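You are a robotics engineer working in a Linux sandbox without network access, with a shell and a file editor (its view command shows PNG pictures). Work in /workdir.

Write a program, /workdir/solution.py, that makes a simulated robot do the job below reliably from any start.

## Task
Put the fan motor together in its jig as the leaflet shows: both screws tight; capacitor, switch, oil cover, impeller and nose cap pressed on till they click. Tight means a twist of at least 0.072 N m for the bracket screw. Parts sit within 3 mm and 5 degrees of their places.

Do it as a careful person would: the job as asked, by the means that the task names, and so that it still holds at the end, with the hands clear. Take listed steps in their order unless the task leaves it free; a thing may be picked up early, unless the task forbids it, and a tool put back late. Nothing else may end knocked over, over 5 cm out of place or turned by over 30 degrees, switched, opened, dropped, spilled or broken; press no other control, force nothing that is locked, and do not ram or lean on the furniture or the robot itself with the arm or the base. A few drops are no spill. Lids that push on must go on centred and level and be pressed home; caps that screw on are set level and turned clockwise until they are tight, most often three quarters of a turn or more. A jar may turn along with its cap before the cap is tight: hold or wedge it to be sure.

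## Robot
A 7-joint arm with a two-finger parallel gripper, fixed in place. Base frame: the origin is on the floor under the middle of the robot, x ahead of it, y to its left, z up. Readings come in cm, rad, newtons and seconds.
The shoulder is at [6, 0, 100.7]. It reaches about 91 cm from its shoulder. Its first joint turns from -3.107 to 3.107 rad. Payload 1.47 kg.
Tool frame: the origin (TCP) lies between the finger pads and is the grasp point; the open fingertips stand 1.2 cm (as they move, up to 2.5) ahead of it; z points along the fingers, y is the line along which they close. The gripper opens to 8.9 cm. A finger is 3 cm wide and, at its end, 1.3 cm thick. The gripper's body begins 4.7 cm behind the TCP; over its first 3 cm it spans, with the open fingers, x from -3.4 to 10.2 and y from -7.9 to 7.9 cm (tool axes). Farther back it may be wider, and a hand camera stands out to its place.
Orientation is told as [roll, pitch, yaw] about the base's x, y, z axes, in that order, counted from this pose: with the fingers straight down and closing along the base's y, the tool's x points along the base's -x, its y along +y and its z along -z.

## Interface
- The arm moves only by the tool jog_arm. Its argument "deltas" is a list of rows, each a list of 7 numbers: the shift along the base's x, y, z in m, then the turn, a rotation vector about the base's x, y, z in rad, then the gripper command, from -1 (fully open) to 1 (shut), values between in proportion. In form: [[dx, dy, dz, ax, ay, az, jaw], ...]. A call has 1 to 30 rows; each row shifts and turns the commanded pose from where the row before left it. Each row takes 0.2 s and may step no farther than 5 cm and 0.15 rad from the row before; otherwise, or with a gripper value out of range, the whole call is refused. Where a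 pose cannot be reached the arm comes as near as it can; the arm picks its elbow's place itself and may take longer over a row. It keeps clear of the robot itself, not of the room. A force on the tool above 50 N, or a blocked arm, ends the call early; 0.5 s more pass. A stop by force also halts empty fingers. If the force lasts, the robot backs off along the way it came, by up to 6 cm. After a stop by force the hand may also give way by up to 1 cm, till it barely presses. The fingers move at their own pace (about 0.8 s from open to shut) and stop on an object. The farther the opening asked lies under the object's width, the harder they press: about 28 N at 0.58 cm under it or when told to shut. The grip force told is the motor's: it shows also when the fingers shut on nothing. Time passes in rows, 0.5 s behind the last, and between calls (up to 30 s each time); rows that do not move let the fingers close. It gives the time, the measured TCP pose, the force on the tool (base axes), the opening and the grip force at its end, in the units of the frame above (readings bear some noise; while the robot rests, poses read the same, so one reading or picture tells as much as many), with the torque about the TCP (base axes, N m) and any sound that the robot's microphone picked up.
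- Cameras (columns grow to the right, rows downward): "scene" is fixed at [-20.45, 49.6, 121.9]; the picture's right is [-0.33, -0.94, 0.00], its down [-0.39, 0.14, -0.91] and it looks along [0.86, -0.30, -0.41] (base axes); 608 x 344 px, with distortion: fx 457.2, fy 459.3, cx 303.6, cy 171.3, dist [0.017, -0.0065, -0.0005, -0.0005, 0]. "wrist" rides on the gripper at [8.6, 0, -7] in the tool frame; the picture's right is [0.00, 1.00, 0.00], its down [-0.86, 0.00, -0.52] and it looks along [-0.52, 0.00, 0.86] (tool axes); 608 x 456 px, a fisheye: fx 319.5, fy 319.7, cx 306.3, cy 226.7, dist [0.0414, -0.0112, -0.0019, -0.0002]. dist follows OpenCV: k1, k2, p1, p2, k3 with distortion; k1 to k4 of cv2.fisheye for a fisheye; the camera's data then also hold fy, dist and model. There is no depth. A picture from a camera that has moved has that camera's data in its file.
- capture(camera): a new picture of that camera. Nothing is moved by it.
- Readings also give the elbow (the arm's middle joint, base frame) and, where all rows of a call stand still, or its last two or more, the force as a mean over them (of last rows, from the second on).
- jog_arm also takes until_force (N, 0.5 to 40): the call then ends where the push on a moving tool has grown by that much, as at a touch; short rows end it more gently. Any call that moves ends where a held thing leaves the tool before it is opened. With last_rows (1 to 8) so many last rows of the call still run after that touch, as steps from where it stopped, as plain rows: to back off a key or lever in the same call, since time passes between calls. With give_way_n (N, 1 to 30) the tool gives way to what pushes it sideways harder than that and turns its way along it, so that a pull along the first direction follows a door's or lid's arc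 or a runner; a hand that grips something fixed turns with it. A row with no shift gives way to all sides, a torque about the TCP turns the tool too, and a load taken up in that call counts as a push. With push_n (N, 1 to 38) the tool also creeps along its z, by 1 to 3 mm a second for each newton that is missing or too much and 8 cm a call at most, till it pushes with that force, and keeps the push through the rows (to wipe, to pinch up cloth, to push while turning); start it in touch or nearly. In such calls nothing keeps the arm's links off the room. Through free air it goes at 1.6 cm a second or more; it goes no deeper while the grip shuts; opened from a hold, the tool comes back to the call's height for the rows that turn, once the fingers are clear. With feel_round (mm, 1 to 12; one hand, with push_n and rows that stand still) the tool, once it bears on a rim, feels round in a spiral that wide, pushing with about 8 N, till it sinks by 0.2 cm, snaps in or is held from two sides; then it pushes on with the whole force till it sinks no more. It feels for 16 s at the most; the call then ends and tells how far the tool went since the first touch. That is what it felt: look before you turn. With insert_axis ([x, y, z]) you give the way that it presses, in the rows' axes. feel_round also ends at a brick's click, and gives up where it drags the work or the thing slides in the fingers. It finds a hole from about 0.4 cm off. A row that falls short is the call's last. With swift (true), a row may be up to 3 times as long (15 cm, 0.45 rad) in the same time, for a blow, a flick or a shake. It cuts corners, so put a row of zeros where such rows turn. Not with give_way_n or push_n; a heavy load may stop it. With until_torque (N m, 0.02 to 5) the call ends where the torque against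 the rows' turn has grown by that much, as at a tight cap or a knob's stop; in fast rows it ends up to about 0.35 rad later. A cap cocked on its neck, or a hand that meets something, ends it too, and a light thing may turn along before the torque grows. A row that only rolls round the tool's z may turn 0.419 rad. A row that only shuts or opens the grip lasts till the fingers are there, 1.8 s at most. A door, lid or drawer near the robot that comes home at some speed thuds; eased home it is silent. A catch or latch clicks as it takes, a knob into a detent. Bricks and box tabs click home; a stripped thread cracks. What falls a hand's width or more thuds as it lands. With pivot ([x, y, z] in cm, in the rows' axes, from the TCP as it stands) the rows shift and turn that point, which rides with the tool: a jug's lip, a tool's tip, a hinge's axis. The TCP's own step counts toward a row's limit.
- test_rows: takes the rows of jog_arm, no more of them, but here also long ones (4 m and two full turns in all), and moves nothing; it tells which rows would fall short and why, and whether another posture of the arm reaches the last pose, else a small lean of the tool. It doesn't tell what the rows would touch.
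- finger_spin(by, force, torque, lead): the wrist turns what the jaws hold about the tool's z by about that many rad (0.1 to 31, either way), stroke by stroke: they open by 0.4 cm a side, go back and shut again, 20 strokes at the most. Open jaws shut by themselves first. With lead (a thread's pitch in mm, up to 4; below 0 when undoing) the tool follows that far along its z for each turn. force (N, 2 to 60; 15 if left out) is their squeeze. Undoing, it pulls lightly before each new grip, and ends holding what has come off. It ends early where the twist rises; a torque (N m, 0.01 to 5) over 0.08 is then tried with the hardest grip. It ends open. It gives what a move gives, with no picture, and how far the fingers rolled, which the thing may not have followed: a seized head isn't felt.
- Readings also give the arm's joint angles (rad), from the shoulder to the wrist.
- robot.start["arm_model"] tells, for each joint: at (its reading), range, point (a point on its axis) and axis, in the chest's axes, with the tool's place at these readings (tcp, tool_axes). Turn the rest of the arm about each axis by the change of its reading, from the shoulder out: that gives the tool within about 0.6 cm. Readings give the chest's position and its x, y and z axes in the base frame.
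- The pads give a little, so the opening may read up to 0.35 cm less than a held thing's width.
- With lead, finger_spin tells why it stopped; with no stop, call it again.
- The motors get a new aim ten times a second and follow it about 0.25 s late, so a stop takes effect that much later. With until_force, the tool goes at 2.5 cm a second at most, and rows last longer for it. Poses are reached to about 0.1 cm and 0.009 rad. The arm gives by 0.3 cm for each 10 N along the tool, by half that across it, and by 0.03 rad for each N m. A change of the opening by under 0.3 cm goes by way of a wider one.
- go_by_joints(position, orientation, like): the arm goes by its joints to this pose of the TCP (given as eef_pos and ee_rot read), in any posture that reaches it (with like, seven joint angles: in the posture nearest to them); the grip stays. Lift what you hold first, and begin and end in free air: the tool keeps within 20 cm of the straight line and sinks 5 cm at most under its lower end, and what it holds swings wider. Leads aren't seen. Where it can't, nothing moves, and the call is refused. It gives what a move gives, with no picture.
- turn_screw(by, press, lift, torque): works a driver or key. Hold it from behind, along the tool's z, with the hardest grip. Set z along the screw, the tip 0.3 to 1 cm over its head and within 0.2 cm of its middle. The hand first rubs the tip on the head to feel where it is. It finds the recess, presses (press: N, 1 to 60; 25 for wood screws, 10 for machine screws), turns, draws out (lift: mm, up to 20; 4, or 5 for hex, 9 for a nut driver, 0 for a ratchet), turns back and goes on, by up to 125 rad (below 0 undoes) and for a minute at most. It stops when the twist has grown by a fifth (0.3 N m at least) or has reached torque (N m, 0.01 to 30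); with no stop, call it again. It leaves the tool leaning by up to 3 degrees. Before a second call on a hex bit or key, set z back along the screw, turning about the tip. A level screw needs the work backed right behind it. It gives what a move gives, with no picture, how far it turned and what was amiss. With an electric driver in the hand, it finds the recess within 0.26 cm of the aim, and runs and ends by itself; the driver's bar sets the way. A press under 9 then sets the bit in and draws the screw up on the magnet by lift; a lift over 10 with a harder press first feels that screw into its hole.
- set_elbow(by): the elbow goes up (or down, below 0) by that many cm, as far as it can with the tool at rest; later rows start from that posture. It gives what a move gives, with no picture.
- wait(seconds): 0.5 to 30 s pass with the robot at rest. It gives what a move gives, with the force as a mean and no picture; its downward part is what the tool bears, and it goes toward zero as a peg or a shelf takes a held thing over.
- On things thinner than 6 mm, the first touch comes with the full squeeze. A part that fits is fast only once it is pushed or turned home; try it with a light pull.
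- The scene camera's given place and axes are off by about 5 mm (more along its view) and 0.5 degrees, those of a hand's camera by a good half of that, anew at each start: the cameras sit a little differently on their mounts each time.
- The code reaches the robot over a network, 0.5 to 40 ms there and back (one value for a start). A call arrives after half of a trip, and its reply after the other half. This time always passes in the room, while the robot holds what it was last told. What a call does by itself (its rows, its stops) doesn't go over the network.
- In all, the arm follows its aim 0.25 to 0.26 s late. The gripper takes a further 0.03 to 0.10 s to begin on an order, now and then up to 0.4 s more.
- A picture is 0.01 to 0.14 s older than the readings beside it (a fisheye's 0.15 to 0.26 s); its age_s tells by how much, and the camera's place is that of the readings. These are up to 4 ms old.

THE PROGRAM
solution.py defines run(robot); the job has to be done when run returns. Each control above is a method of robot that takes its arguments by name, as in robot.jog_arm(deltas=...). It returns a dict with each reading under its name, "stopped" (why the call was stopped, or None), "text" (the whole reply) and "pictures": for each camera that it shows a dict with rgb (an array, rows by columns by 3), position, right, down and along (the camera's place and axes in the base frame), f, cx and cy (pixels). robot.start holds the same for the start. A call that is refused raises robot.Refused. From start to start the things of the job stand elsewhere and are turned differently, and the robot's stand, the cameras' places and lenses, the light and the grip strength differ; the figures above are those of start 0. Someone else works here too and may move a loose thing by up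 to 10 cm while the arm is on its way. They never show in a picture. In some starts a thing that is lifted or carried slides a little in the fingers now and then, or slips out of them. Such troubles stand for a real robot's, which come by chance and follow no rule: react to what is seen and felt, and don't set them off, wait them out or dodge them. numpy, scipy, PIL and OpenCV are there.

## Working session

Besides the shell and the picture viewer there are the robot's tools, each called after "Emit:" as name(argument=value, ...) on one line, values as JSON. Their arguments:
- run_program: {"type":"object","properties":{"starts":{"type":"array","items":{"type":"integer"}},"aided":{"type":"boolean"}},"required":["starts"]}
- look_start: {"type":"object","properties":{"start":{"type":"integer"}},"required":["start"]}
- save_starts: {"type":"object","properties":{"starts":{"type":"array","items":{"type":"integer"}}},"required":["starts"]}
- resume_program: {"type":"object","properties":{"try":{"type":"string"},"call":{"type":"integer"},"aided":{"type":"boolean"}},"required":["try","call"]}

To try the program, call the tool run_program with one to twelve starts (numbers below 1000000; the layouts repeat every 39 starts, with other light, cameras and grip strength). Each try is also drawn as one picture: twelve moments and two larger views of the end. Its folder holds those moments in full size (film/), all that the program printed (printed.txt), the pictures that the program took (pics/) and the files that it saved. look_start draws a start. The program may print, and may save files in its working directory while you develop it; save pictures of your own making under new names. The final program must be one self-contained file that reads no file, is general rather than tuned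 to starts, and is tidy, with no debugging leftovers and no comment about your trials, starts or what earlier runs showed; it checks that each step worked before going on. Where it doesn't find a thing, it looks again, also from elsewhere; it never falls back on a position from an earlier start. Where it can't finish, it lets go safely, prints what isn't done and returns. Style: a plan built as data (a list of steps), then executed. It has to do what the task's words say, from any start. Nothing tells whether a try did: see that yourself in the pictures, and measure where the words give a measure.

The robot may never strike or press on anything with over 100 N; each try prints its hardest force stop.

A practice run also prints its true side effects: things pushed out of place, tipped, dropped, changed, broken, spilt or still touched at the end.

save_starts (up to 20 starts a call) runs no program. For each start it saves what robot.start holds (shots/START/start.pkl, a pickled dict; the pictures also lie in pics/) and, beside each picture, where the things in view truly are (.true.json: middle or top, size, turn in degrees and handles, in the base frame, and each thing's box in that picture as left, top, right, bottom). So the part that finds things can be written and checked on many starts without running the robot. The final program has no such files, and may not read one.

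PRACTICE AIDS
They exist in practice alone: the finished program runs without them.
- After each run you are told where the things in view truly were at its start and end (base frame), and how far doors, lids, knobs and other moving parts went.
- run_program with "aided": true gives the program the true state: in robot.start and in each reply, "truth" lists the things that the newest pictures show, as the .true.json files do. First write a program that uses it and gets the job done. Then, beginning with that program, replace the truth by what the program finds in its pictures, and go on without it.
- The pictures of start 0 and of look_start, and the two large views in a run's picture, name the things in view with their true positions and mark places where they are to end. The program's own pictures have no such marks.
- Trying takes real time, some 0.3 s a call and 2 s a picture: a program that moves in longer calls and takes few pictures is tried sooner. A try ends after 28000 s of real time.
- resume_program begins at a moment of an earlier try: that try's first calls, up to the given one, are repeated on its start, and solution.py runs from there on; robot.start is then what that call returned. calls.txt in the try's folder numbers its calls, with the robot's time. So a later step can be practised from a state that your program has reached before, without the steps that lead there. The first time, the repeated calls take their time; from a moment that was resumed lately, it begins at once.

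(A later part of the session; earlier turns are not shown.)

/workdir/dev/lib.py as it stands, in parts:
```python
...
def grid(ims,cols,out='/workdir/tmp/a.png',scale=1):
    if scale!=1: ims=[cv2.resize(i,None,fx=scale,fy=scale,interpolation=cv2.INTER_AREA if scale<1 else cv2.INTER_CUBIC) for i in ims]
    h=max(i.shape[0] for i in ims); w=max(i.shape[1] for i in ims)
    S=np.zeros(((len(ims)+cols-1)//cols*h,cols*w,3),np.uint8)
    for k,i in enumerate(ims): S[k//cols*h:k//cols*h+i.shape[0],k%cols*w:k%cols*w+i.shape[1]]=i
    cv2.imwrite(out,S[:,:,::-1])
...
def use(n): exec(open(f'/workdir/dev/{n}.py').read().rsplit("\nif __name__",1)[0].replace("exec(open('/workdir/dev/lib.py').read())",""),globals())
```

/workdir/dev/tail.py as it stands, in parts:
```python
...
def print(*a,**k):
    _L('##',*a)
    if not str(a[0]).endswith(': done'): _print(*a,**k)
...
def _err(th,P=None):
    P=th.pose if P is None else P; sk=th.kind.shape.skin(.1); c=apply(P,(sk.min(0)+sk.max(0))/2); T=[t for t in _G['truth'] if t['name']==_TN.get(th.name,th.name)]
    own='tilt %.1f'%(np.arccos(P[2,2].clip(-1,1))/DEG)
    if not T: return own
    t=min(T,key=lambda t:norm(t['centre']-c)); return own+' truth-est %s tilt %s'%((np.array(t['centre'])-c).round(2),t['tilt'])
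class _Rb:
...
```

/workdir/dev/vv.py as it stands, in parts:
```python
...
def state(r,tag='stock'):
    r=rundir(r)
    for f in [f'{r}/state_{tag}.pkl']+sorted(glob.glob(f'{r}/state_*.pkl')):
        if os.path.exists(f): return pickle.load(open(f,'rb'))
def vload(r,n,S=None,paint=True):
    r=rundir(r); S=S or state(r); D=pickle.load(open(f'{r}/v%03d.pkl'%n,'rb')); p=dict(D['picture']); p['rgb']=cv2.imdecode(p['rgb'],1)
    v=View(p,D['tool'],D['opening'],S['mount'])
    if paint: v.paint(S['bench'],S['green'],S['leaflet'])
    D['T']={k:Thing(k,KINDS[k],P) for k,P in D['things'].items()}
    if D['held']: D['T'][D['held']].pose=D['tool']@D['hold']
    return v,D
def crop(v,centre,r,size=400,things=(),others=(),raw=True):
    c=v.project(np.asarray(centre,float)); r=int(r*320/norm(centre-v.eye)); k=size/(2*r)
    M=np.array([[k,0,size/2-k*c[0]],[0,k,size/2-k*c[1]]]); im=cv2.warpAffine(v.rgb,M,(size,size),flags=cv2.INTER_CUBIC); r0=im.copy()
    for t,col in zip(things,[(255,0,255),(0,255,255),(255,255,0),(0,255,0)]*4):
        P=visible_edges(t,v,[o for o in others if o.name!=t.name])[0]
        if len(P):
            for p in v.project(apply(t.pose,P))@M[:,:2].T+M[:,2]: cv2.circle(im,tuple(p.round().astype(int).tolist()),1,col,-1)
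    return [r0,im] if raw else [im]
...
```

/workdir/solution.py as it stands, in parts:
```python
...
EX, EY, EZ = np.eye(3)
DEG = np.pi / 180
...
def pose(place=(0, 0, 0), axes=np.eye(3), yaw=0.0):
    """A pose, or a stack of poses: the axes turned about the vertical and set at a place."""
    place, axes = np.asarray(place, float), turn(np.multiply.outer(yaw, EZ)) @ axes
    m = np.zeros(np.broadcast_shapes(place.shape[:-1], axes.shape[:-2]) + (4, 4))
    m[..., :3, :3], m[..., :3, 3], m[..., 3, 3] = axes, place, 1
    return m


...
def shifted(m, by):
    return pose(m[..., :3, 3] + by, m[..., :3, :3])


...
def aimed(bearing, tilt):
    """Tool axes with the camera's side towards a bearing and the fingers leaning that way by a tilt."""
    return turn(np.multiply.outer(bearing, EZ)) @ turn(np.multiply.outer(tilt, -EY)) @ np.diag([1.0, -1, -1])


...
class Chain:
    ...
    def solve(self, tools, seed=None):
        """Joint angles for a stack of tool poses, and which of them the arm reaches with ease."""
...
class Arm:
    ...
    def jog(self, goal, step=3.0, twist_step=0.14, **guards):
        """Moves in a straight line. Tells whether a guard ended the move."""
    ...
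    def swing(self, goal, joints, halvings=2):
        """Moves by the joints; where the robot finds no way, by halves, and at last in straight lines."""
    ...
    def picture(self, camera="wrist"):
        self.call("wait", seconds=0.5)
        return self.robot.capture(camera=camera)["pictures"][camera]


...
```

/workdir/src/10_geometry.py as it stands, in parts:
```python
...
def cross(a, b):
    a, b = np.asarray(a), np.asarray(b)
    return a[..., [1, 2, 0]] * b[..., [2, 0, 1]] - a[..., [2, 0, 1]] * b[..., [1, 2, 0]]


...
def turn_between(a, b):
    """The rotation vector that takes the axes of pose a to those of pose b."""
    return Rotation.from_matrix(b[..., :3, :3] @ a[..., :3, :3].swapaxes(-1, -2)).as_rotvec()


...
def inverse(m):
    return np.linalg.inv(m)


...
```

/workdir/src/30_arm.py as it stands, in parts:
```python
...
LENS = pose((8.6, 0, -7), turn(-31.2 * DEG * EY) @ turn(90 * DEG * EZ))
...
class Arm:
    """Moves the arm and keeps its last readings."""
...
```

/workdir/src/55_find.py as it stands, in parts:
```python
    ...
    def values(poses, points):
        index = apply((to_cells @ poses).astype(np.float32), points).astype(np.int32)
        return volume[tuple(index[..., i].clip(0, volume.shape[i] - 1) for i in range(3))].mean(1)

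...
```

```bash
cd /workdir; sed -e 's/truth-est/te/g' -e 's/  */ /g' runs/035_start5/log.txt | grep -v '## .*done' | cut -c1-200
```

```text
 [50] examine second screw v15 True 0.47 [ 22.83 -10.8 1.32] tilt 3.7 te [ 0.05 0.09 -0.05] tilt 0
 [50] stock [] [25.1 0. 2. ] 178s
 [56] examine foot bracket v17 True 0.46 [-14.71 -3.23 1.13] tilt 0.1 te [ 0.13 0.16 -0.1 ] tilt 0
 [56] pick foot bracket cost 0.7 w 1.18 tilts [0, 0] gaps 0.6 0.0 0.6 to [-0. -0. 1.2]
 [64] last look 0.78
 [66] hold v19 w 1.18 True steady 0.65 slid 0.72 swung 0.50 moved [0.01 0.04 0. ] [-0. 0. 0.1] tilt 0.1 te [ 0.12 0.12 -0.08] tilt 0
 [70] hold v20 w 1.18 True steady 0.76 slid 0.78 swung 0.49 moved [-0.01 0.03 0. ] [ 0. 0. -0.1] tilt 0.3 te [ 0.11 0.21 -0.13] tilt 0
 [80] lower 2 touches [-0.12 0.05 0.7 ] F[-1 1 0] | [ 0.14 -0.04 0.12] F[0 0 0] -> 0.12
 [89] inspect v22 foot bracket 0.09 score 0.45 [0.09 0.06 0.09] tilt 0.1 te [ 0.15 0.2 -0.09] tilt 0 foot [0.09 0.06]
 [89] 234s
 [95] examine switch v24 True 0.39 [24.52 -4.09 0.75] tilt 90.0 te [ 0.01 0.04 -0.05] tilt 90
 [95] pick switch cost 0.6 w 2.00 tilts [-8, -8] gaps 0.6 0.0 0.6 to [-13. 1.31 0.75]
 [105] last look 0.67
 [107] hold v26 w 1.99 True steady 0.55 slid 0.60 swung 0.70 moved [-0.05 -0.02 0. ] [-0. 0. -0.1] tilt 90.0 te [-0.06 0.03 -0.02] tilt 90
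 [112] hold v27 w 1.99 True steady 0.48 slid 0.51 swung 0.58 moved [-0.05 -0. 0. ] [0. 0. 0.] tilt 90.1 te [0.14 0.03 0.03] tilt 90
 [123] examine switch v29 True 0.47 [-12.87 -0.28 0.75] tilt 90.0 te [ 0.05 0.08 -0.05] tilt 90
 [123] pick switch cost 1.6 w 2.00 tilts [60, -30] gaps 0.6 0.0 0.6 to [0.08 4.66 1.8 ]
 [133] last look 0.68
 [135] hold v31 w 1.98 True steady 0.71 slid 0.67 swung 0.60 moved [0.01 0.02 0.02] [ 0. 0. -0.] tilt 90.0 te [-0. 0.08 0.01] tilt 90
 [140] hold v32 w 1.98 True steady 0.49 slid 0.75 swung 0.65 moved [-0.43 0.03 0.26] [-0. 0. 0.] tilt 0.1 te [ 0.34 0.41 -0.07] tilt 0
 [146] push 9 0.83 -> sank -0.02
 [151] push 9 0.86 -> sank 0.01
 [156] push 9 0.83 -> sank 0.01
 [161] push 9 0.83 -> sank 0.01
 [166] push 9 0.85 -> sank 0.01
 [171] push 9 0.84 -> sank -0.01
 [176] push 9 0.85 -> sank 0.01
 [181] push 9 0.84 -> sank 0.01
 [186] push 9 0.86 -> sank 0.02
 [191] push 9 0.87 -> sank 0.03
 [196] push 9 0.85 -> sank -0.02
 [201] push 9 0.86 -> sank 0.00
 [206] push 9 0.86 -> sank -0.01
 [211] push 9 0.85 -> sank 0.00
 [215] push 9 0.80 -> sank 0.12
 [220] push 9 0.83 -> sank 0.00
 [225] push 9 0.84 -> sank 0.01
 [229] push 9 0.83 -> sank 0.00
 [234] push 9 0.85 -> sank 0.01
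 [239] push 9 0.91 -> sank 0.44
 [240] ['heard: snap']
 [240] push 20 0.67 -> sank 0.29
 [240] lower 40 touches [0.12 0.09 0.63] F[0 0 1] | [-0.02 0.04 0.66] F[0 0 1] | [-0.05 0.01 0.66] F[0 0 1] | [-0.02 0.19 0.64] F[ 0 -1 1] | [-0.16 -0.19 0.71] F[-1 -2 1] | [-0.15 -0.23 0.27] F[-2 -3 
 [249] inspect v34 switch 0.07 score 0.37 [ 0.1 -0.05 0.07] tilt 2.7 te [ 0. 0.15 -0.05] tilt 2 foot [0.1 0.12]
 [249] 402s
 [255] examine capacitor v36 True 0.41 [18.46 15.76 0.86] tilt 92.9 te [ 0.07 0.08 -0.17] tilt 90
 [261] examine rotor v38 True 0.33 [-3.94 -8.86 3.83] tilt 0.0 te [-0. 0.05 -0. ] tilt 0
 [261] pick rotor cost 0.6 w 0.98 tilts [0, 0] gaps 0.6 0.0 0.6 to [-17. -1.4 -0. ]
 [269] last look 0.75
 [271] hold v40 w 1.00 True steady 0.50 slid 0.52 swung 0.63 moved [-0.02 0.05 -0. ] [ 0. -0. -0.] tilt 0.0 te [-0. 0.12 0.03] tilt 0
 [274] hold v41 w 1.00 True steady 0.53 slid 0.53 swung 0.59 moved [-0.02 0.05 -0. ] [ 0. -0. -0.] tilt 0.1 te [0.01 0.17 0.02] tilt 0
 [285] examine capacitor v43 True 0.40 [18.46 15.78 0.83] tilt 94.0 te [ 0.06 0.06 -0.15] tilt 90
 [285] pick capacitor cost 1.6 w 3.36 tilts [34, 38] gaps 0.6 0.0 0.6 to [-11.37 -6.46 0.71]
 [294] last look 0.72
 [296] hold v45 w 3.40 True steady 0.76 slid 0.75 swung 0.71 moved [ 0.01 -0.01 0.01] [ 0.1 0. -0.1] tilt 94.0 te [ 0.03 0.08 -0.2 ] tilt 90
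 [301] hold v46 w 3.40 True steady 0.63 slid 0.81 swung 0.79 moved [-0.61 -0.01 0.77] [ 0.1 -0. -0.1] tilt 89.8 te [-0.07 0.07 0.78] tilt 86
 [313] examine capacitor v48 True 0.43 [-12.97 -7.44 0.71] tilt 90.0 te [-0.01 0.04 -0.01] tilt 90
 [313] pick capacitor cost 1.7 w 3.36 tilts [-38, 52] gaps 0.6 0.0 0.6 to [ 0.09 -4.38 1.8 ]
 [324] last look 0.63
 [326] hold v50 w 3.41 True steady 0.53 slid 0.55 swung 0.65 moved [-0.01 -0.01 0. ] [-0. 0. -0.1] tilt 90.0 te [-0.08 0.02 -0.04] tilt 90
 [327] REFUSED go_by_joints it found no way there; nothing moved [ 1.06 0.05 0.05 2.5 -1.05 0.76 -0.92] [32.87 31.79 83.21] {'position': array([43.97, 22.61, 90.36]), 'orientation': array([ 0.01, 0.92
 [328] REFUSED go_by_joints it found no way there; nothing moved [ 0.82 0.03 -0.17 2.68 -0.88 0.03 -0.36] [36.28 29.77 81.47] {'position': array([43.97, 22.61, 90.36]), 'orientation': array([ 0.01, 0.
 [333] hold v51 w 3.41 True steady 0.64 slid 0.68 swung 0.75 moved [0. 0.01 0. ] [-0. 0. 0.] tilt 0.1 te [-0.01 0.05 -0. ] tilt 0
 [339] ['heard: snap']
 [339] push 9 0.73 -> sank 0.39
 [339] lower 2 touches [-0.01 0.02 0.53] F[0 0 0] | [-0.07 0.03 0.15] F[-1 0 -2] -> 0.15
 [349] inspect v53 capacitor 0.16 score 0.20 [-0.06 -0.04 0.16] tilt 1.1 te [ 0.1 0.07 -0.04] tilt 1 foot [0.06 0.05]
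 [349] 577s
 [355] examine plain bush v55 True 0.56 [14.31 -7.29 0.92] tilt 2.1 te [-0. 0.06 -0.12] tilt 0
 [355] pick plain bush cost 1.4 w 1.74 tilts [2, 0] gaps 0.6 0.0 0.6 to [0.06 0.05 1.6 ]
 [363] last look 0.79
 [365] hold v57 w 1.76 True steady 0.62 slid 0.61 swung 0.62 moved [-0. 0.04 0. ] [-0. -0. 0.] tilt 2.1 te [ 0.06 0.03 -0.15] tilt 0
 [369] hold v58 w 1.76 True steady 0.63 slid 0.65 swung 0.67 moved [0.02 0.01 0. ] [-0. -0. -0.] tilt 0.3 te [ 0.05 0.06 -0.12] tilt 2
 [374] lower 1 touches [-0.04 0.03 0.13] F[ 0 -1 1] -> 0.13
 [383] inspect v60 plain bush 0.16 score 0.47 [0.02 0.02 0.16] tilt 2.2 te [ 0.03 0.09 -0.15] tilt 0 foot [0.1 0.07]
 [383] 628s
 [389] examine stator v62 True 0.24 [-28.36 0.63 1.77] tilt 0.0 te [0.14 0.08 0.02] tilt 0
 [389] pick stator cost 1.7 w 5.58 tilts [15, 15] gaps 0.6 0.0 0.35 to [0.1 0.07 2.55]
 [397] last look 0.51
 [399] hold v64 w 5.61 True steady 0.61 slid 0.59 swung 0.47 moved [-0. 0.01 -0. ] [ 0. -0. -0.1] tilt 0.1 te [ 0. 0.08 -0.07] tilt 0
 [404] hold v65 w 5.61 True steady 0.53 slid 0.52 swung 0.51 moved [0.01 0.04 0. ] [ 0. -0. -0.1] tilt 0.2 te [0.14 0. 0.03] tilt 0
 [411] lower 2 touches [ 0.02 -0.02 2.51] F[ 0 0 -3] | [-0.02 0.04 0. ] F[-1 0 -2] -> 0.00
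 [420] inspect v67 stator 0.06 score 0.19 [ 0.05 -0.03 0.06] tilt 0.9 te [ 0.1 0.16 -0.08] tilt 0 foot [0.13 0.06]
 [420] 693s
 [426] examine rotor v69 True 0.39 [-17.03 -1.28 3.83] tilt 0.0 te [-0.01 0.04 -0. ] tilt 0
 [426] pick rotor cost 0.7 w 0.98 tilts [0, 0] gaps 0.6 0.0 0.6 to [0.14 0.09 1.65]
 [436] last look 0.74
 [438] hold v71 w 1.02 True steady 0.47 slid 0.47 swung 0.57 moved [-0.02 0.03 -0. ] [-0. -0. -0.] tilt 0.0 te [-0. 0.07 -0.05] tilt 0
 [442] hold v72 w 1.02 True steady 0.55 slid 0.55 swung 0.50 moved [-0.01 0.04 -0. ] [-0. -0. -0.] tilt 0.1 te [ 0.07 0.05 -0.02] tilt 0
 [448] lower 1 touches [-0.09 -0.07 0.02] F[-1 -1 0] -> 0.02
 [457] inspect v74 rotor 0.03 score 0.34 [-0.02 -0.1 0.03] tilt 0.3 te [0.02 0.07 0.02] tilt 0 foot [0.13 0.1 ]
 [457] 737s
 [463] examine spacer v76 True 0.55 [18.57 -6.47 0.69] tilt 3.1 te [ 0. 0.09 -0.19] tilt 0
 [463] pick spacer cost 1.2 w 1.60 tilts [-3, 0] gaps 0.6 0.0 0.35 to [0.12 0.02 6.2 ]
 [471] last look 0.82
 [473] hold v78 w 1.60 True steady 0.54 slid 0.56 swung 0.68 moved [-0.01 0. 0. ] [-0. 0. -0.] tilt 3.1 te [ 0.04 0. -0.19] tilt 0
 [477] hold v79 w 1.60 True steady 0.70 slid 0.59 swung 0.72 moved [-0. 0.03 0. ] [-0. 0. 0.] tilt 0.2 te [ 0.09 0.04 -0.22] tilt 3
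 [483] lower 0 touches -> -0.04
 [492] inspect v81 spacer 0.17 score 0.54 [0.03 0.04 0.17] tilt 1.6 te [ 0.02 0.06 -0.08] tilt 0 foot [0.13 0.08]
 [492] 785s
 [498] examine top bracket v83 True 0.57 [-18.76 11.41 0.92] tilt 0.3 te [ 0.03 0.05 -0.17] tilt 0
 [498] pick top bracket cost 0.5 w 3.00 tilts [0, 0] gaps 0.6 0.0 0.6 to [0.13 0.08 6.3 ]
 [506] last look 0.80
 [508] hold v85 w 3.03 True steady 0.67 slid 0.68 swung 0.46 moved [-0.04 0.01 -0. ] [ 0. 0. -0.] tilt 0.3
 [512] hold v86 w 3.03 True steady 0.60 slid 0.60 swung 0.51 moved [0.01 0.07 0. ] [-0. -0. 0.1] tilt 0.2 te [ 0.08 0.06 -0.11] tilt 0
 [519] lower 1 touches [-0.01 0.01 0.07] F[-1 0 0] -> 0.07
 [527] inspect v88 top bracket 0.08 score 0.46 [-0.01 -0.01 0.08] tilt 0.2 te [ 0.11 0.13 -0.15] tilt 0 foot [0.13 0.07]
 [527] 834s
 [533] examine first screw v90 True 0.34 [18.42 -1.21 1.27] tilt 0.0 te [-0.01 -0.02 0. ] tilt 0
 [533] pick first screw cost 1.4 w 0.88 tilts [0, 0] gaps 0.6 0.0 0.6 to [-3.87 0.07 6.5 ]
 [542] last look 0.51
 [544] hold v92 w 0.89 True steady 0.49 slid 0.39 swung 0.65 moved [-0.01 0.03 -0. ] [-0. -0. 0.] tilt 0.0 te [-0.05 0.02 0.02] tilt 2
 [548] hold v93 w 0.89 True steady 0.60 slid 0.49 swung 0.72 moved [-0.01 0.02 -0. ] [-0. -0. 0.] tilt 0.1 te [ 0.06 0.09 -0.02] tilt 2
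 [551] lower 1 touches [-0.03 -0.02 -0.03] F[0 0 0] -> -0.03
 [560] inspect v95 first screw -0.12 score 0.24 [ 0.03 -0.03 -0.12] tilt 0.4 te [-0.02 0.09 0.12] tilt 0 foot [0.1 0.05]
 [640] tighten True 13 0 0 0 0 0 0 0 *0 0 *0 *0 0
 [647] inspect v97 first screw -0.24 score 0.21 [ 0.01 0.01 -0.24] tilt 0.7 te [ 0.05 0.19 -0.05] tilt 0 foot [ 0.08 -0.04]
 [653] inspect v99 first screw -0.61 score 0.22 [-0. 0.04 -0.61] tilt 0.1 te [-0.02 0.18 0.32] tilt 0 foot [ 0.09 -0.04]
 [747] tighten True 16 1 0 0 0 0 0 0 0 1 *0 *0 0
 [754] inspect v101 first screw -0.69 score 0.21 [-0.03 0.01 -0.69] tilt 0.3 te [0.02 0.13 0.2 ] tilt 0 foot [ 0.08 -0.06]
 [754] 1272s
 [762] examine second screw v103 True 0.49 [ 22.83 -10.77 1.27] tilt 0.0 te [0.03 0.04 0. ] tilt 0
 [762] pick second screw cost 1.4 w 0.88 tilts [0, 0] gaps 0.6 0.0 0.6 to [ 4.12 -0.15 6.5 ]
 [772] last look 0.72
 [774] hold v105 w 0.88 True steady 0.62 slid 0.46 swung 0.70 moved [-0.01 0.01 -0. ] [ 0. -0. 0.] tilt 0.0 te [ 0.04 0.08 -0.05] tilt 2
 [778] hold v106 w 0.88 True steady 0.60 slid 0.46 swung 0.68 moved [-0.01 0.03 -0. ] [-0. -0. 0.] tilt 0.2 te [ 0.09 0.08 -0.02] tilt 2
 [780] lower 1 touches [-0.01 0.06 -0.01] F[-1 1 -1] -> -0.01
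 [789] inspect v108 second screw -0.13 score 0.27 [-0.01 -0.01 -0.13] tilt 1.0 te [-0. 0.13 0.14] tilt 0 foot [ 0.14 -0.13]
 [933] ## second screw: the fingers lost the second screw
 [943] inspect v110 second screw -0.56 score 0.20 [ 0. 0.02 -0.56] tilt 0.8 te [-0.03 0.06 0.06] tilt 0 foot [ 0.12 -0.08]
 [965] tighten True 28 1 0 -1 -1 0 0 0 0 *0 *1 *0 0
 [972] inspect v112 second screw -0.36 score 0.24 [-0.01 0. -0.36] tilt 0.7 te [ 0.06 0.04 -0.14] tilt 0 foot [ 0.06 -0.06]
 [972] 1654s
 [978] examine flanged bush v114 True 0.49 [26.1 1.59 1.08] tilt 0.8 te [-0.02 0.13 -0.13] tilt 0
 [978] pick flanged bush cost 1.1 w 2.50 tilts [-1, 0] gaps 0.6 0.0 0.6 to [ 0.08 -0.05 6.75]
 [987] last look 0.81
 [989] hold v116 w 2.43 True steady 0.64 slid 0.63 swung 0.65 moved [-0.01 0.03 -0. ] [0. 0. 0.] tilt 0.8 te [ 0.05 0.03 -0.09] tilt 0
 [993] hold v117 w 2.43 True steady 0.66 slid 0.65 swung 0.70 moved [-0.01 0.01 -0. ] [-0. 0. 0.] tilt 0.1 te [ 0.06 0.14 -0.07] tilt 1
 [1016] lower 5 touches [0.04 0.01 0.78] F[ 0 -1 0] | [-0.02 -0.02 0.72] F[ 0 -1 -1] | [0.04 0.03 0.76] F[ 0 -2 0] | [0.05 0.02 0.78] F[0 1 0] | [-0.02 -0.02 0.14] F[ 0 -1 0] -> 0.14
 [1024] inspect v119 flanged bush 0.22 score 0.45 [ 0.05 -0.03 0.22] tilt 2.6 te [ 0.02 0.11 -0.23] tilt 0 foot [ 0.09 -0.06]
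 [1024] 1738s
 [1030] examine oil cover v121 True 0.45 [ 9.42 -8.18 0.75] tilt 2.0 te [ 0.08 0.14 -0.15] tilt 0
 [1030] pick oil cover cost 1.2 w 3.20 tilts [2, 0] gaps 0.6 0.0 0.35 to [ 0.09 -0.12 7.65]
 [1038] last look 0.71
 [1040] hold v123 w 3.14 True steady 0.62 slid 0.65 swung 0.72 moved [0. 0.01 0. ] [-0. 0. 0.] tilt 2.0 te [-0.02 0.03 -0.12] tilt 0
 [1045] hold v124 w 3.14 True steady 0.59 slid 0.60 swung 0.67 moved [-0.01 0.02 0. ] [0. 0. 0.] tilt 0.2 te [ 0.07 0.04 -0.11] tilt 2
 [1052] push 9 1.05 -> sank 0.64
 [1053] ['heard: snap']
 [1053] push 20 0.61 -> sank 0.38
 [1053] lower 2 touches [0.12 0.05 0.85] F[-1 -1 -1] | [0.1 0.05 0.21] F[-2 0 2] -> -0.17
 [1061] inspect v126 oil cover 0.04 score 0.48 [0.04 0.06 0.04] tilt 1.3 te [ 0.09 0.11 -0.1 ] tilt 0 foot [ 0.09 -0.03]
 [1061] 1803s
 [1067] examine impeller v128 True 0.56 [-5.49 15.6 0.75] tilt 0.0 te [ 1.41 -0.14 0.01] tilt 0
 [1067] pick impeller cost 0.8 w 3.20 tilts [7, 8] gaps 0.6 0.0 0.6 to [ 0.1 -0.09 9. ]
 [1075] last look 0.76
 [1077] hold v130 w 3.08 True steady 0.62 slid 0.58 swung 0.67 moved [0.04 0.02 0.01] [-0. 0. 0.1] tilt 0.0
 [1082] hold v131 w 3.08 True steady 0.61 slid 0.58 swung 0.61 moved [0.02 0.03 0. ] [-0. -0. 0.1] tilt 0.1 te [0.12 0.11 0.03] tilt 0
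 [1087] ['heard: snap']
 [1087] push 9 0.28 -> sank 0.12
 [1087] lower 1 touches [-0.01 0.06 0.08] F[0 0 1] -> -0.04
 [1095] inspect v133 impeller 0.03 score 0.45 [0.02 0.12 0.03] tilt 0.4 te [-0. 0.06 -0.02] tilt 0 foot [ 0.13 -0.08]
 [1095] 1860s
 [1102] examine nose cap v135 True 0.50 [12.23 -0.66 1.01] tilt 1.4 te [ 0.08 0.1 -0.25] tilt 0
 [1102] pick nose cap cost 0.8 w 2.22 tilts [1, 0] gaps 0.6 0.0 0.6 to [ 0.13 -0.14 11.2 ]
 [1110] last look 0.68
 [1112] hold v137 w 2.15 True steady 0.60 slid 0.56 swung 0.63 moved [-0.02 0.04 -0. ] [ 0. -0. -0.2] tilt 1.4 te [ 0.04 0.05 -0.16] tilt 0
 [1117] hold v138 w 2.15 True steady 0.52 slid 0.64 swung 0.65 moved [-0.05 0. -0. ] [ 0. -0. -0.] tilt 0.2 te [-0.02 0.08 -0.21] tilt 1
 [1123] push 9 0.48 -> sank 0.00
 [1127] push 9 0.51 -> sank 0.01
 [1132] push 9 0.51 -> sank 0.01
 [1137] push 9 0.49 -> sank 0.00
 [1142] push 9 0.51 -> sank 0.01
 [1147] ['heard: snap']
 [1147] push 9 0.52 -> sank 0.14
 [1147] lower 12 touches [0.03 0.06 0.28] F[0 0 1] | [0.05 0.05 0.28] F[0 0 1] | [0.01 0.07 0.31] F[0 0 1] | [0.04 0.04 0.3 ] F[1 0 2] | [ 0.05 -0.06 0.32] F[1 1 1] | [ 0.04 -0.01 0.18] F[ 0 0 -1] -> 
 [1156] inspect v140 nose cap 0.2 score 0.51 [0.07 0.03 0.2 ] tilt 0.5 te [-0.02 0.05 -0.17] tilt 0 foot [ 0.09 -0.05]
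 [1156] 1973s
```

View /workdir/runs/035_start5/film.png

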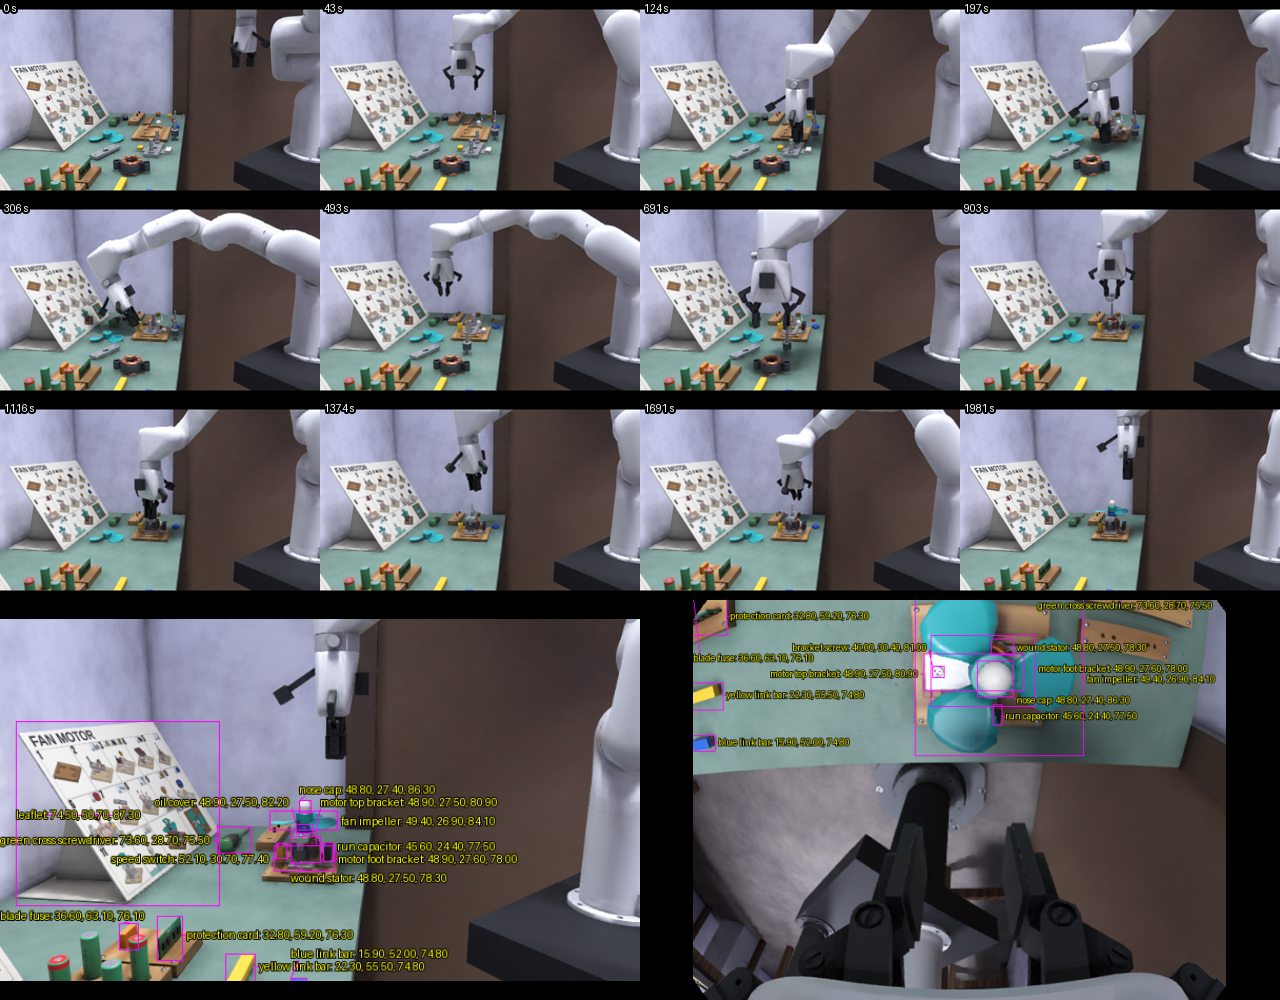

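```bash
cd /workdir && cat > dev/lg.sh <<'EOF'
#!/bin/bash
# compact log: lg.sh run [from-pattern]
d=$(ls -d /workdir/runs/$1* | tail -1); sed -e 's/truth-est/te/g' -e 's/  */ /g' -e 's/-0\. /0 /g;s/-0\.]/0]/g;s/\b0\. /0 /g;s/\b0\./\./g' $d/log.txt | grep -v '## .*done$\|last look\|\] [0-9]*s$' | awk -v p="${2:-.}" '$0~p{f=1} f' | awk '{k=$2 $3; if (k==pk && $2=="push") {n++; next}; if(n){print "   (+" n " pushes)"; n=0}; pk=k; print}' | uniq -f1 | cut -c1-${W:-210}
EOF
chmod +x dev/lg.sh; dev/lg.sh 035_start18 'examine capa'; echo; dev/lg.sh 035_start3 'examine swi'; echo;  dev/lg.sh 035_start7
```

```text
 [120] examine capacitor v29 True .48 [17.07 -1.65 .71] tilt 90.0 te [ .04 0 -.01] tilt 90
 [120] pick capacitor cost 2.2 w 3.36 tilts [-30, 60] gaps .6 .0 .6 to [-.02 -4.44 1.8 ]
 [131] hold v31 w 3.38 False steady .37 slid .40 swung .72 moved [ .48 0 -.2 ] [ 0 26. .1] tilt 64.0 te [.24 .58 .23] tilt 90
 [132] REFUSED go_by_joints it found no way there; nothing moved [ .32 .26 -.09 2.22 .96 .55 1.38] [55.66 16.76 83.42] {'position': array([40.45, 26.42, 83.29]), 'orientation': array([ .01, .59, -2.35]), 'like'
 [133] REFUSED go_by_joints it found no way there; nothing moved [ .44 .15 -.09 2.5 .21 .13 .82] [51.89 15.47 82.08] {'position': array([40.45, 26.42, 83.29]), 'orientation': array([ .01, .59, -2.35]), 'like': 
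 [138] hold v32 w 3.38 True steady .60 slid .68 swung .66 moved [ .05 -.01 .04] [ .1 0 -.1] tilt .2 te [-.35 -.37 -.46] tilt 26
 [141] push 9 .88 -> sank .01
   (+27 pushes)
 [277] lower 56 touches [ .05 -.04 .68] F[1 0 1] | [.05 0 .68] F[-1 0 2] | [ .03 -.1 .65] F[-1 -1 2] | [-.09 -.15 .66] F[ 0 -1 2] | [.21 .05 .67] F[1 0 0] | [.21 .08 .68] F[-1 0 1] -> .95
 [277] ## capacitor: the capacitor does not go in
 [279] REFUSED go_by_joints it found no way there; nothing moved [ .19 -.03 .27 2.33 -2.55 -.33 2.31] [40.23 26.16 89.5 ] {'position': array([35.25, 41.85, 82.56]), 'orientation': array([ 0 , -.98, -1.3 ]), 'li
 [279] REFUSED go_by_joints it found no way there; nothing moved [ .19 -.03 .27 2.33 -2.55 -.33 2.31] [40.23 26.16 89.5 ] {'position': array([61.31, 42.1 , 95.62]), 'orientation': array([ 1.02, .4 , -1.86]), 'l
 [279] REFUSED go_by_joints it found no way there; nothing moved [ .19 -.03 .27 2.33 -2.55 -.33 2.31] [40.23 26.16 89.5 ] {'position': array([55.01, 38.87, 95.74]), 'orientation': array([ .67, .8 , -1.88]), 'li
 [286] ## capacitor: the hand met something on its way down
 [306] ## Stopped: the hand met something on its way down. Not done: capacitor, plain bush, stator, rotor, spacer, top bracket, first screw, second screw, flanged bush, oil cover, impeller, nose cap.

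 [86] examine switch v24 True .36 [16.04 -1.72 .87] tilt 91.2 te [ .06 .01 -.17] tilt 90
 [86] pick switch cost 4.3 w 2.00 tilts [46, -45] gaps .3 1.5 .35 to [-.05 4.56 1.8 ]
 [99] hold v26 w 2.01 True steady .65 slid .57 swung .68 moved [.05 .01 .06] [ .1 0 -.1] tilt 91.2 te [-.02 0 -.03] tilt 90
 [99] ## switch: a pose is out of reach
 [100] ## switch: there is no free way to a pose
 [105] ## Stopped: there is no free way to a pose. Not done: switch, capacitor, plain bush, stator, rotor, spacer, top bracket, first screw, second screw, flanged bush, oil cover, impeller, nose cap.

 [45] examine second screw v15 True .37 [ 11.53 -10.85 1.27] tilt .0 te [ .11 -.02 .01] tilt 0
 [51] examine foot bracket v17 True .42 [-22.92 -1.94 1.18] tilt .2 te [ .07 -.18 -.15] tilt 0
 [51] pick foot bracket cost 1.1 w 1.18 tilts [-23, -23] gaps .6 .0 .6 to [0 0 1.2]
 [63] hold v19 w 1.20 True steady .66 slid .68 swung .44 moved [ .01 .01 0 ] [0 0 0] tilt .2 te [-.03 -.12 -.18] tilt 0
 [64] REFUSED go_by_joints it found no way there; nothing moved [ 1.33 -.02 -.07 2.67 .36 .1 2.7 ] [20.8 41.13 83.23] {'position': array([31.96, 30.79, 85.83]), 'orientation': array([ 0 , -.39, -2.36]), 'like':
 [69] hold v20 w 1.20 True steady .58 slid .58 swung .42 moved [ .02 -.05 -.01] [-.1 0 -.3] tilt .2 te [ .06 .08 -.16] tilt 0
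 [206] lower 34 touches [-.02 .01 .78] F[0 0 0] | [-.04 -.05 .8 ] F[ 0 -1 1] | [.04 .08 .79] F[-1 0 0] | [.11 .1 .67] F[ 0 -3 0] | [ .02 -.14 .77] F[0 1 0] | [.41 .1 .81] F[-1 -1 0] -> 1.05
 [206] ## foot bracket: the foot bracket does not go in
 [212] hold v21 w 1.20 True steady .21 slid .37 swung .42 moved [ .31 -.02 .59] [-.3 0 -.8] tilt .2 te [ .12 .26 -.06] tilt 2
 [223] examine foot bracket v23 True .34 [-16.21 -7.22 1.19] tilt .0 te [ .06 -.01 -.16] tilt 0
 [223] pick foot bracket cost .7 w 1.18 tilts [0, 0] gaps .6 .0 .6 to [0 0 1.2]
 [234] hold v25 w 1.20 True steady .59 slid .71 swung .45 moved [ .04 -.04 0 ] [ 0 0 -.4] tilt .3 te [ .04 .09 -.23] tilt 0
 [238] hold v26 w 1.20 True steady .67 slid .75 swung .46 moved [ .02 -.03 0 ] [0 0 -.1] tilt .1 te [ .11 .04 -.16] tilt 0
 [263] lower 7 touches [ .05 -.01 .76] F[-1 0 -2] | [ 0 -.12 .73] F[ 0 0 -1] | [.02 .09 .74] F[ 0 0 -1] | [-.02 .12 .76] F[ 0 0 -1] | [-.13 -.08 .82] F[ 1 0 -2] | [ .11 -.01 .17] F[ 0 0 -1] -> .17
 [272] inspect v28 foot bracket .15 score .44 [.05 .04 .15] tilt .1 te [ .23 .06 -.15] tilt 0 foot [.05 .04]
 [278] examine switch v30 True .33 [23.26 -4.79 .94] tilt 91.2 te [ .04 -.02 -.25] tilt 90
 [278] pick switch cost 1.5 w 2.00 tilts [46, -45] gaps .6 .0 .6 to [.09 4.64 1.8 ]
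 [289] hold v32 w 2.02 True steady .71 slid .68 swung .76 moved [0 -.01 0 ] [ 0 0 0] tilt 91.2 te [ .1 -.07 -.19] tilt 90
 [293] hold v33 w 2.02 True steady .36 slid .57 swung .65 moved [ .18 -.02 .18] [ .1 0 .1] tilt .2 te [-.28 -.24 -.08] tilt 1
 [299] push 9 .91 -> sank .02
   (+4 pushes)
 [320] push 20 .74 -> sank .54
 [320] lower 10 touches [.03 .02 .71] F[-1 1 1] | [.04 .01 .69] F[-1 0 0] | [-.07 .01 .7 ] F[0 1 1] | [.21 .05 .56] F[ 0 -1 1] | [0 .02 .55] F[0 0 1] | [-.06 .05 .34] F[ 0 1 -1] -> -.20
 [320] ## switch: the switch does not go in
 [321] ## switch: there is no free way to a pose
 [326] ## Stopped: there is no free way to a pose. Not done: switch, capacitor, plain bush, stator, rotor, spacer, top bracket, first screw, second screw, flanged bush, oil cover, impeller, nose cap.
```

```bash
cd /workdir && python - <<'EOF'
exec(open('/workdir/dev/lib.py').read()); use('vv')
ims=[]
for r,n,k in (('035_start18',30,'capacitor'),('035_start18',31,'capacitor'),('035_start5',31,'switch'),('035_start5',32,'switch'),('035_start7',32,'switch'),('035_start7',33,'switch')):
    v,D=vload(r,n,paint=False); th=D['T'][k]; ims+=crop(v,th.middle,1.5*th.kind.size,300,[th],D['T'].values())
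    print(r,n,(inverse(D['tool'])@v.told)[:3,3], (inverse(D['tool'])@v.pose)[:3,3], D['picture'].get('age_s'))
grid(ims,4)
EOF
```

```text
035_start18 30 [ 8.515  0.048 -7.08 ] [ 8.13   0.062 -6.658] 0.242
035_start18 31 [ 8.551  0.028 -7.055] [ 8.166  0.044 -6.633] 0.24
035_start5 31 [ 8.72   0.028 -7.132] [ 8.22   0.006 -6.961] 0.234
035_start5 32 [ 8.465  0.002 -7.087] [ 7.965 -0.019 -6.915] 0.255
035_start7 32 [ 8.683  0.001 -7.126] [ 8.823  0.201 -7.084] 0.248
035_start7 33 [ 8.52  -0.092 -7.102] [ 8.66   0.108 -7.06 ] 0.234
```

View /workdir/tmp/a.png

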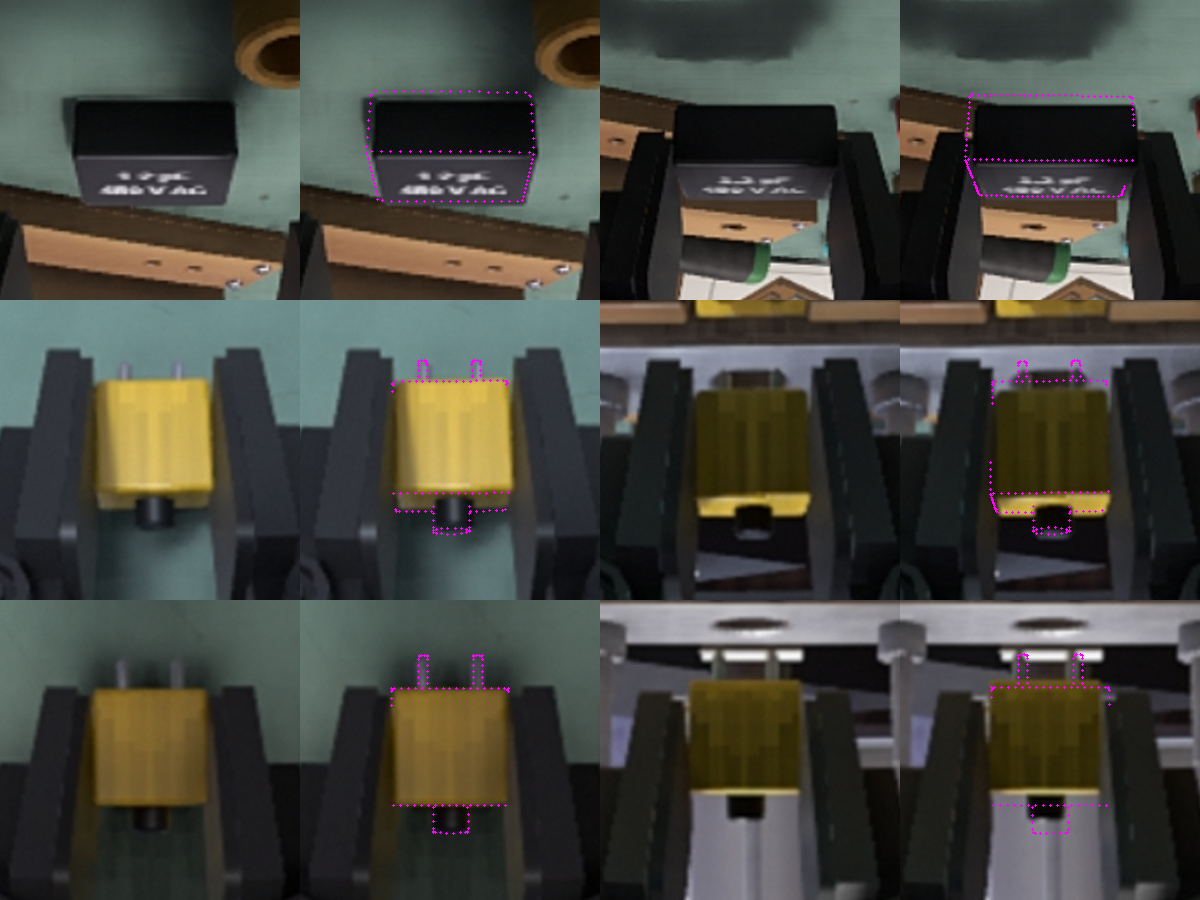

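```bash
cd /workdir && python - <<'EOF'
exec(open('/workdir/dev/lib.py').read()); use('vv')
np.set_printoptions(suppress=True,precision=4,linewidth=200)
S=state('035_start5'); print({k:v for k,v in S['start'].items() if k not in('arm_model','truth','text')})
R=[]
for n in range(2,140):
    v,D=vload('035_start5',n,paint=False); rel=inverse(D['tool'])@v.told
    R.append(np.r_[rel[:3,3],turn_between(LENS,rel)])
    if n in (31,32,33): print(Rotation.from_matrix(D['tool'][:3,:3]@Arm.READINGS).as_euler('xyz'),D['tool'][:3,3],[D['picture'][k] for k in('position','right','down','along')])
R=np.array(R); print(R.mean(0),R.std(0)); d=R-R.mean(0)
print('resid after rot',(d[:,:3]-cross(d[:,3:],R[:,:3].mean(0))).std(0)); print(np.corrcoef(d.T).round(2))
EOF
```

```text
{'stopped': None, 'time': 0.0, 'eef_pos': [37.59, -10.95, 99.46], 'ee_rot': [0.0, 0.0, 0.0], 'wrist_force': [0.2, 0.3, 0.3], 'ft_torque': [0.0, -0.02, 0.0], 'gripper_width': 8.87, 'finger_force': 0.1, 'joint angles': [-1.241, -0.682, 0.73, 2.393, 0.449, 1.319, 2.388], 'elbow': [4.69, 15.86, 126.3], 'chest position': [-0.02, 0.01, 100.7], 'chest axes': [[1.0, -0.0002, 0.0], [0.0002, 1.0, 0.0], [0.0, 0.0, 1.0]]}
[ 0.002  1.046 -2.368] [38.25 35.24 79.23] [array([36.97, 33.97, 90.35]), array([ 0.6976, -0.7164,  0.0004]), array([-0.6281, -0.612 , -0.4805]), array([ 0.3446,  0.3349, -0.877 ])]
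[ 0.003 -0.524 -2.358] [53.45 32.16 81.44] [array([61.14, 39.85, 83.34]), array([ 0.708 , -0.7062,  0.0027]), array([-0.3425, -0.34  ,  0.8758]), array([-0.6176, -0.6211, -0.4826])]
[-0.003 -0.173 -2.618] [51.9  30.67 88.65] [array([60.27, 35.4 , 94.17]), array([ 0.499 , -0.8666, -0.0032]), array([-0.6522, -0.3779,  0.6572]), array([-0.5707, -0.3258, -0.7538])]
[ 8.5843  0.017  -7.1325  0.0001  0.0009 -0.0003] [0.0526 0.0521 0.0202 0.0007 0.0007 0.0006]
resid after rot [0.0525 0.0524 0.0195]
[[ 1.    0.11 -0.32 -0.13 -0.08  0.24]
 [ 0.11  1.   -0.16 -0.08 -0.3   0.11]
 [-0.32 -0.16  1.    0.02 -0.26 -0.08]
 [-0.13 -0.08  0.02  1.    0.09 -0.01]
 [-0.08 -0.3  -0.26  0.09  1.    0.03]
 [ 0.24  0.11 -0.08 -0.01  0.03  1.  ]]
```

```bash
cd /workdir && cat > dev/x2.py <<'EOF'

import pickle
def run(robot):
    arm=Arm(robot); out=[]
    G=pose((44,22,90),aimed(45*DEG,0.0)); q=arm.chain.solve(G[None])[0][0]; arm.swing(G,q)
    def rec():
        p=arm.picture(); out.append(dict(aim=arm.aim,tool=arm.tool,q=arm.joints,p=p))
    rec()
    for d,n in ((.03*EX,8),(.03*EY,8),(-.03*EZ,8),(-.5*EX,3),(.7*EY,3)):
        for i in range(n): arm.jog(shifted(arm.aim,d)); rec()
    pickle.dump(out,open('jit.pkl','wb'))
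EOF
cat src/*.py dev/x2.py > solution.py
```

```text
(no output)
```

Emit:
run_program(starts=[3], aided=true)

```text
start 3: the program ran to its end; ended at 58 s after 93 calls; force stops 0; side effects: none; picture: runs/036_start3/film.png
truly, at the start (base frame, cm): motor foot bracket middle [17.2, 47.7, 76.8], turned 44.0 degrees; plain bush middle [29.6, 41.0, 74.8], turned -93.0 degrees; wound stator middle [32.5, 52.1, 75.8], turned -18.0 degrees; rotor middle [47.1, 28.0, 79.3], turned 175.0 degrees; shaft spacer middle [46.1, 13.2, 74.5], turned 61.0 degrees; motor top bracket middle [38.8, 58.9, 74.6], turned 121.0 degrees; flanged bush middle [55.9, 13.9, 74.8], turned 103.0 degrees; run capacitor middle [51.7, 33.0, 74.7], turned 50.0 degrees; bracket screw middle [45.1, 51.7, 75.0], turned 1.0 degrees; speed switch middle [48.4, 18.5, 74.7], turned 45.0 degrees; oil cover middle [66.8, 21.5, 74.6], turned -51.0 degrees; fan impeller middle [48.7, 44.0, 75.1], turned -45.0 degrees; nose cap middle [41.8, 15.9, 75.0], turned 18.0 degrees; green cross screwdriver middle [64.5, 31.6, 75.5], turned -45.0 degrees; leaflet middle [63.8, 53.8, 87.3], turned -46.0 degrees
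truly, at the end (base frame, cm): motor foot bracket middle [17.2, 47.7, 76.8], turned 44.0 degrees; plain bush middle [29.6, 41.0, 74.8], turned -93.0 degrees; wound stator middle [32.5, 52.1, 75.8], turned -18.0 degrees; rotor middle [47.1, 28.0, 79.3], turned 175.0 degrees; shaft spacer middle [46.1, 13.2, 74.5], turned 61.0 degrees; motor top bracket middle [38.8, 58.9, 74.6], turned 121.0 degrees; flanged bush middle [55.9, 13.9, 74.8], turned 103.0 degrees; run capacitor middle [51.7, 33.0, 74.7], turned 50.0 degrees; bracket screw middle [45.1, 51.7, 75.0], turned 1.0 degrees; bracket screw middle [62.1, 14.0, 75.0], turned 152.0 degrees; speed switch middle [48.4, 18.5, 74.7], turned 45.0 degrees; oil cover middle [66.8, 21.5, 74.6], turned -51.0 degrees; fan impeller middle [48.7, 44.0, 75.1], turned -45.0 degrees; nose cap middle [41.8, 15.9, 75.0], turned 18.0 degrees; green cross screwdriver middle [64.5, 31.6, 75.5], turned -45.0 degrees; leaflet middle [63.8, 53.8, 87.3], turned -46.0 degrees
```

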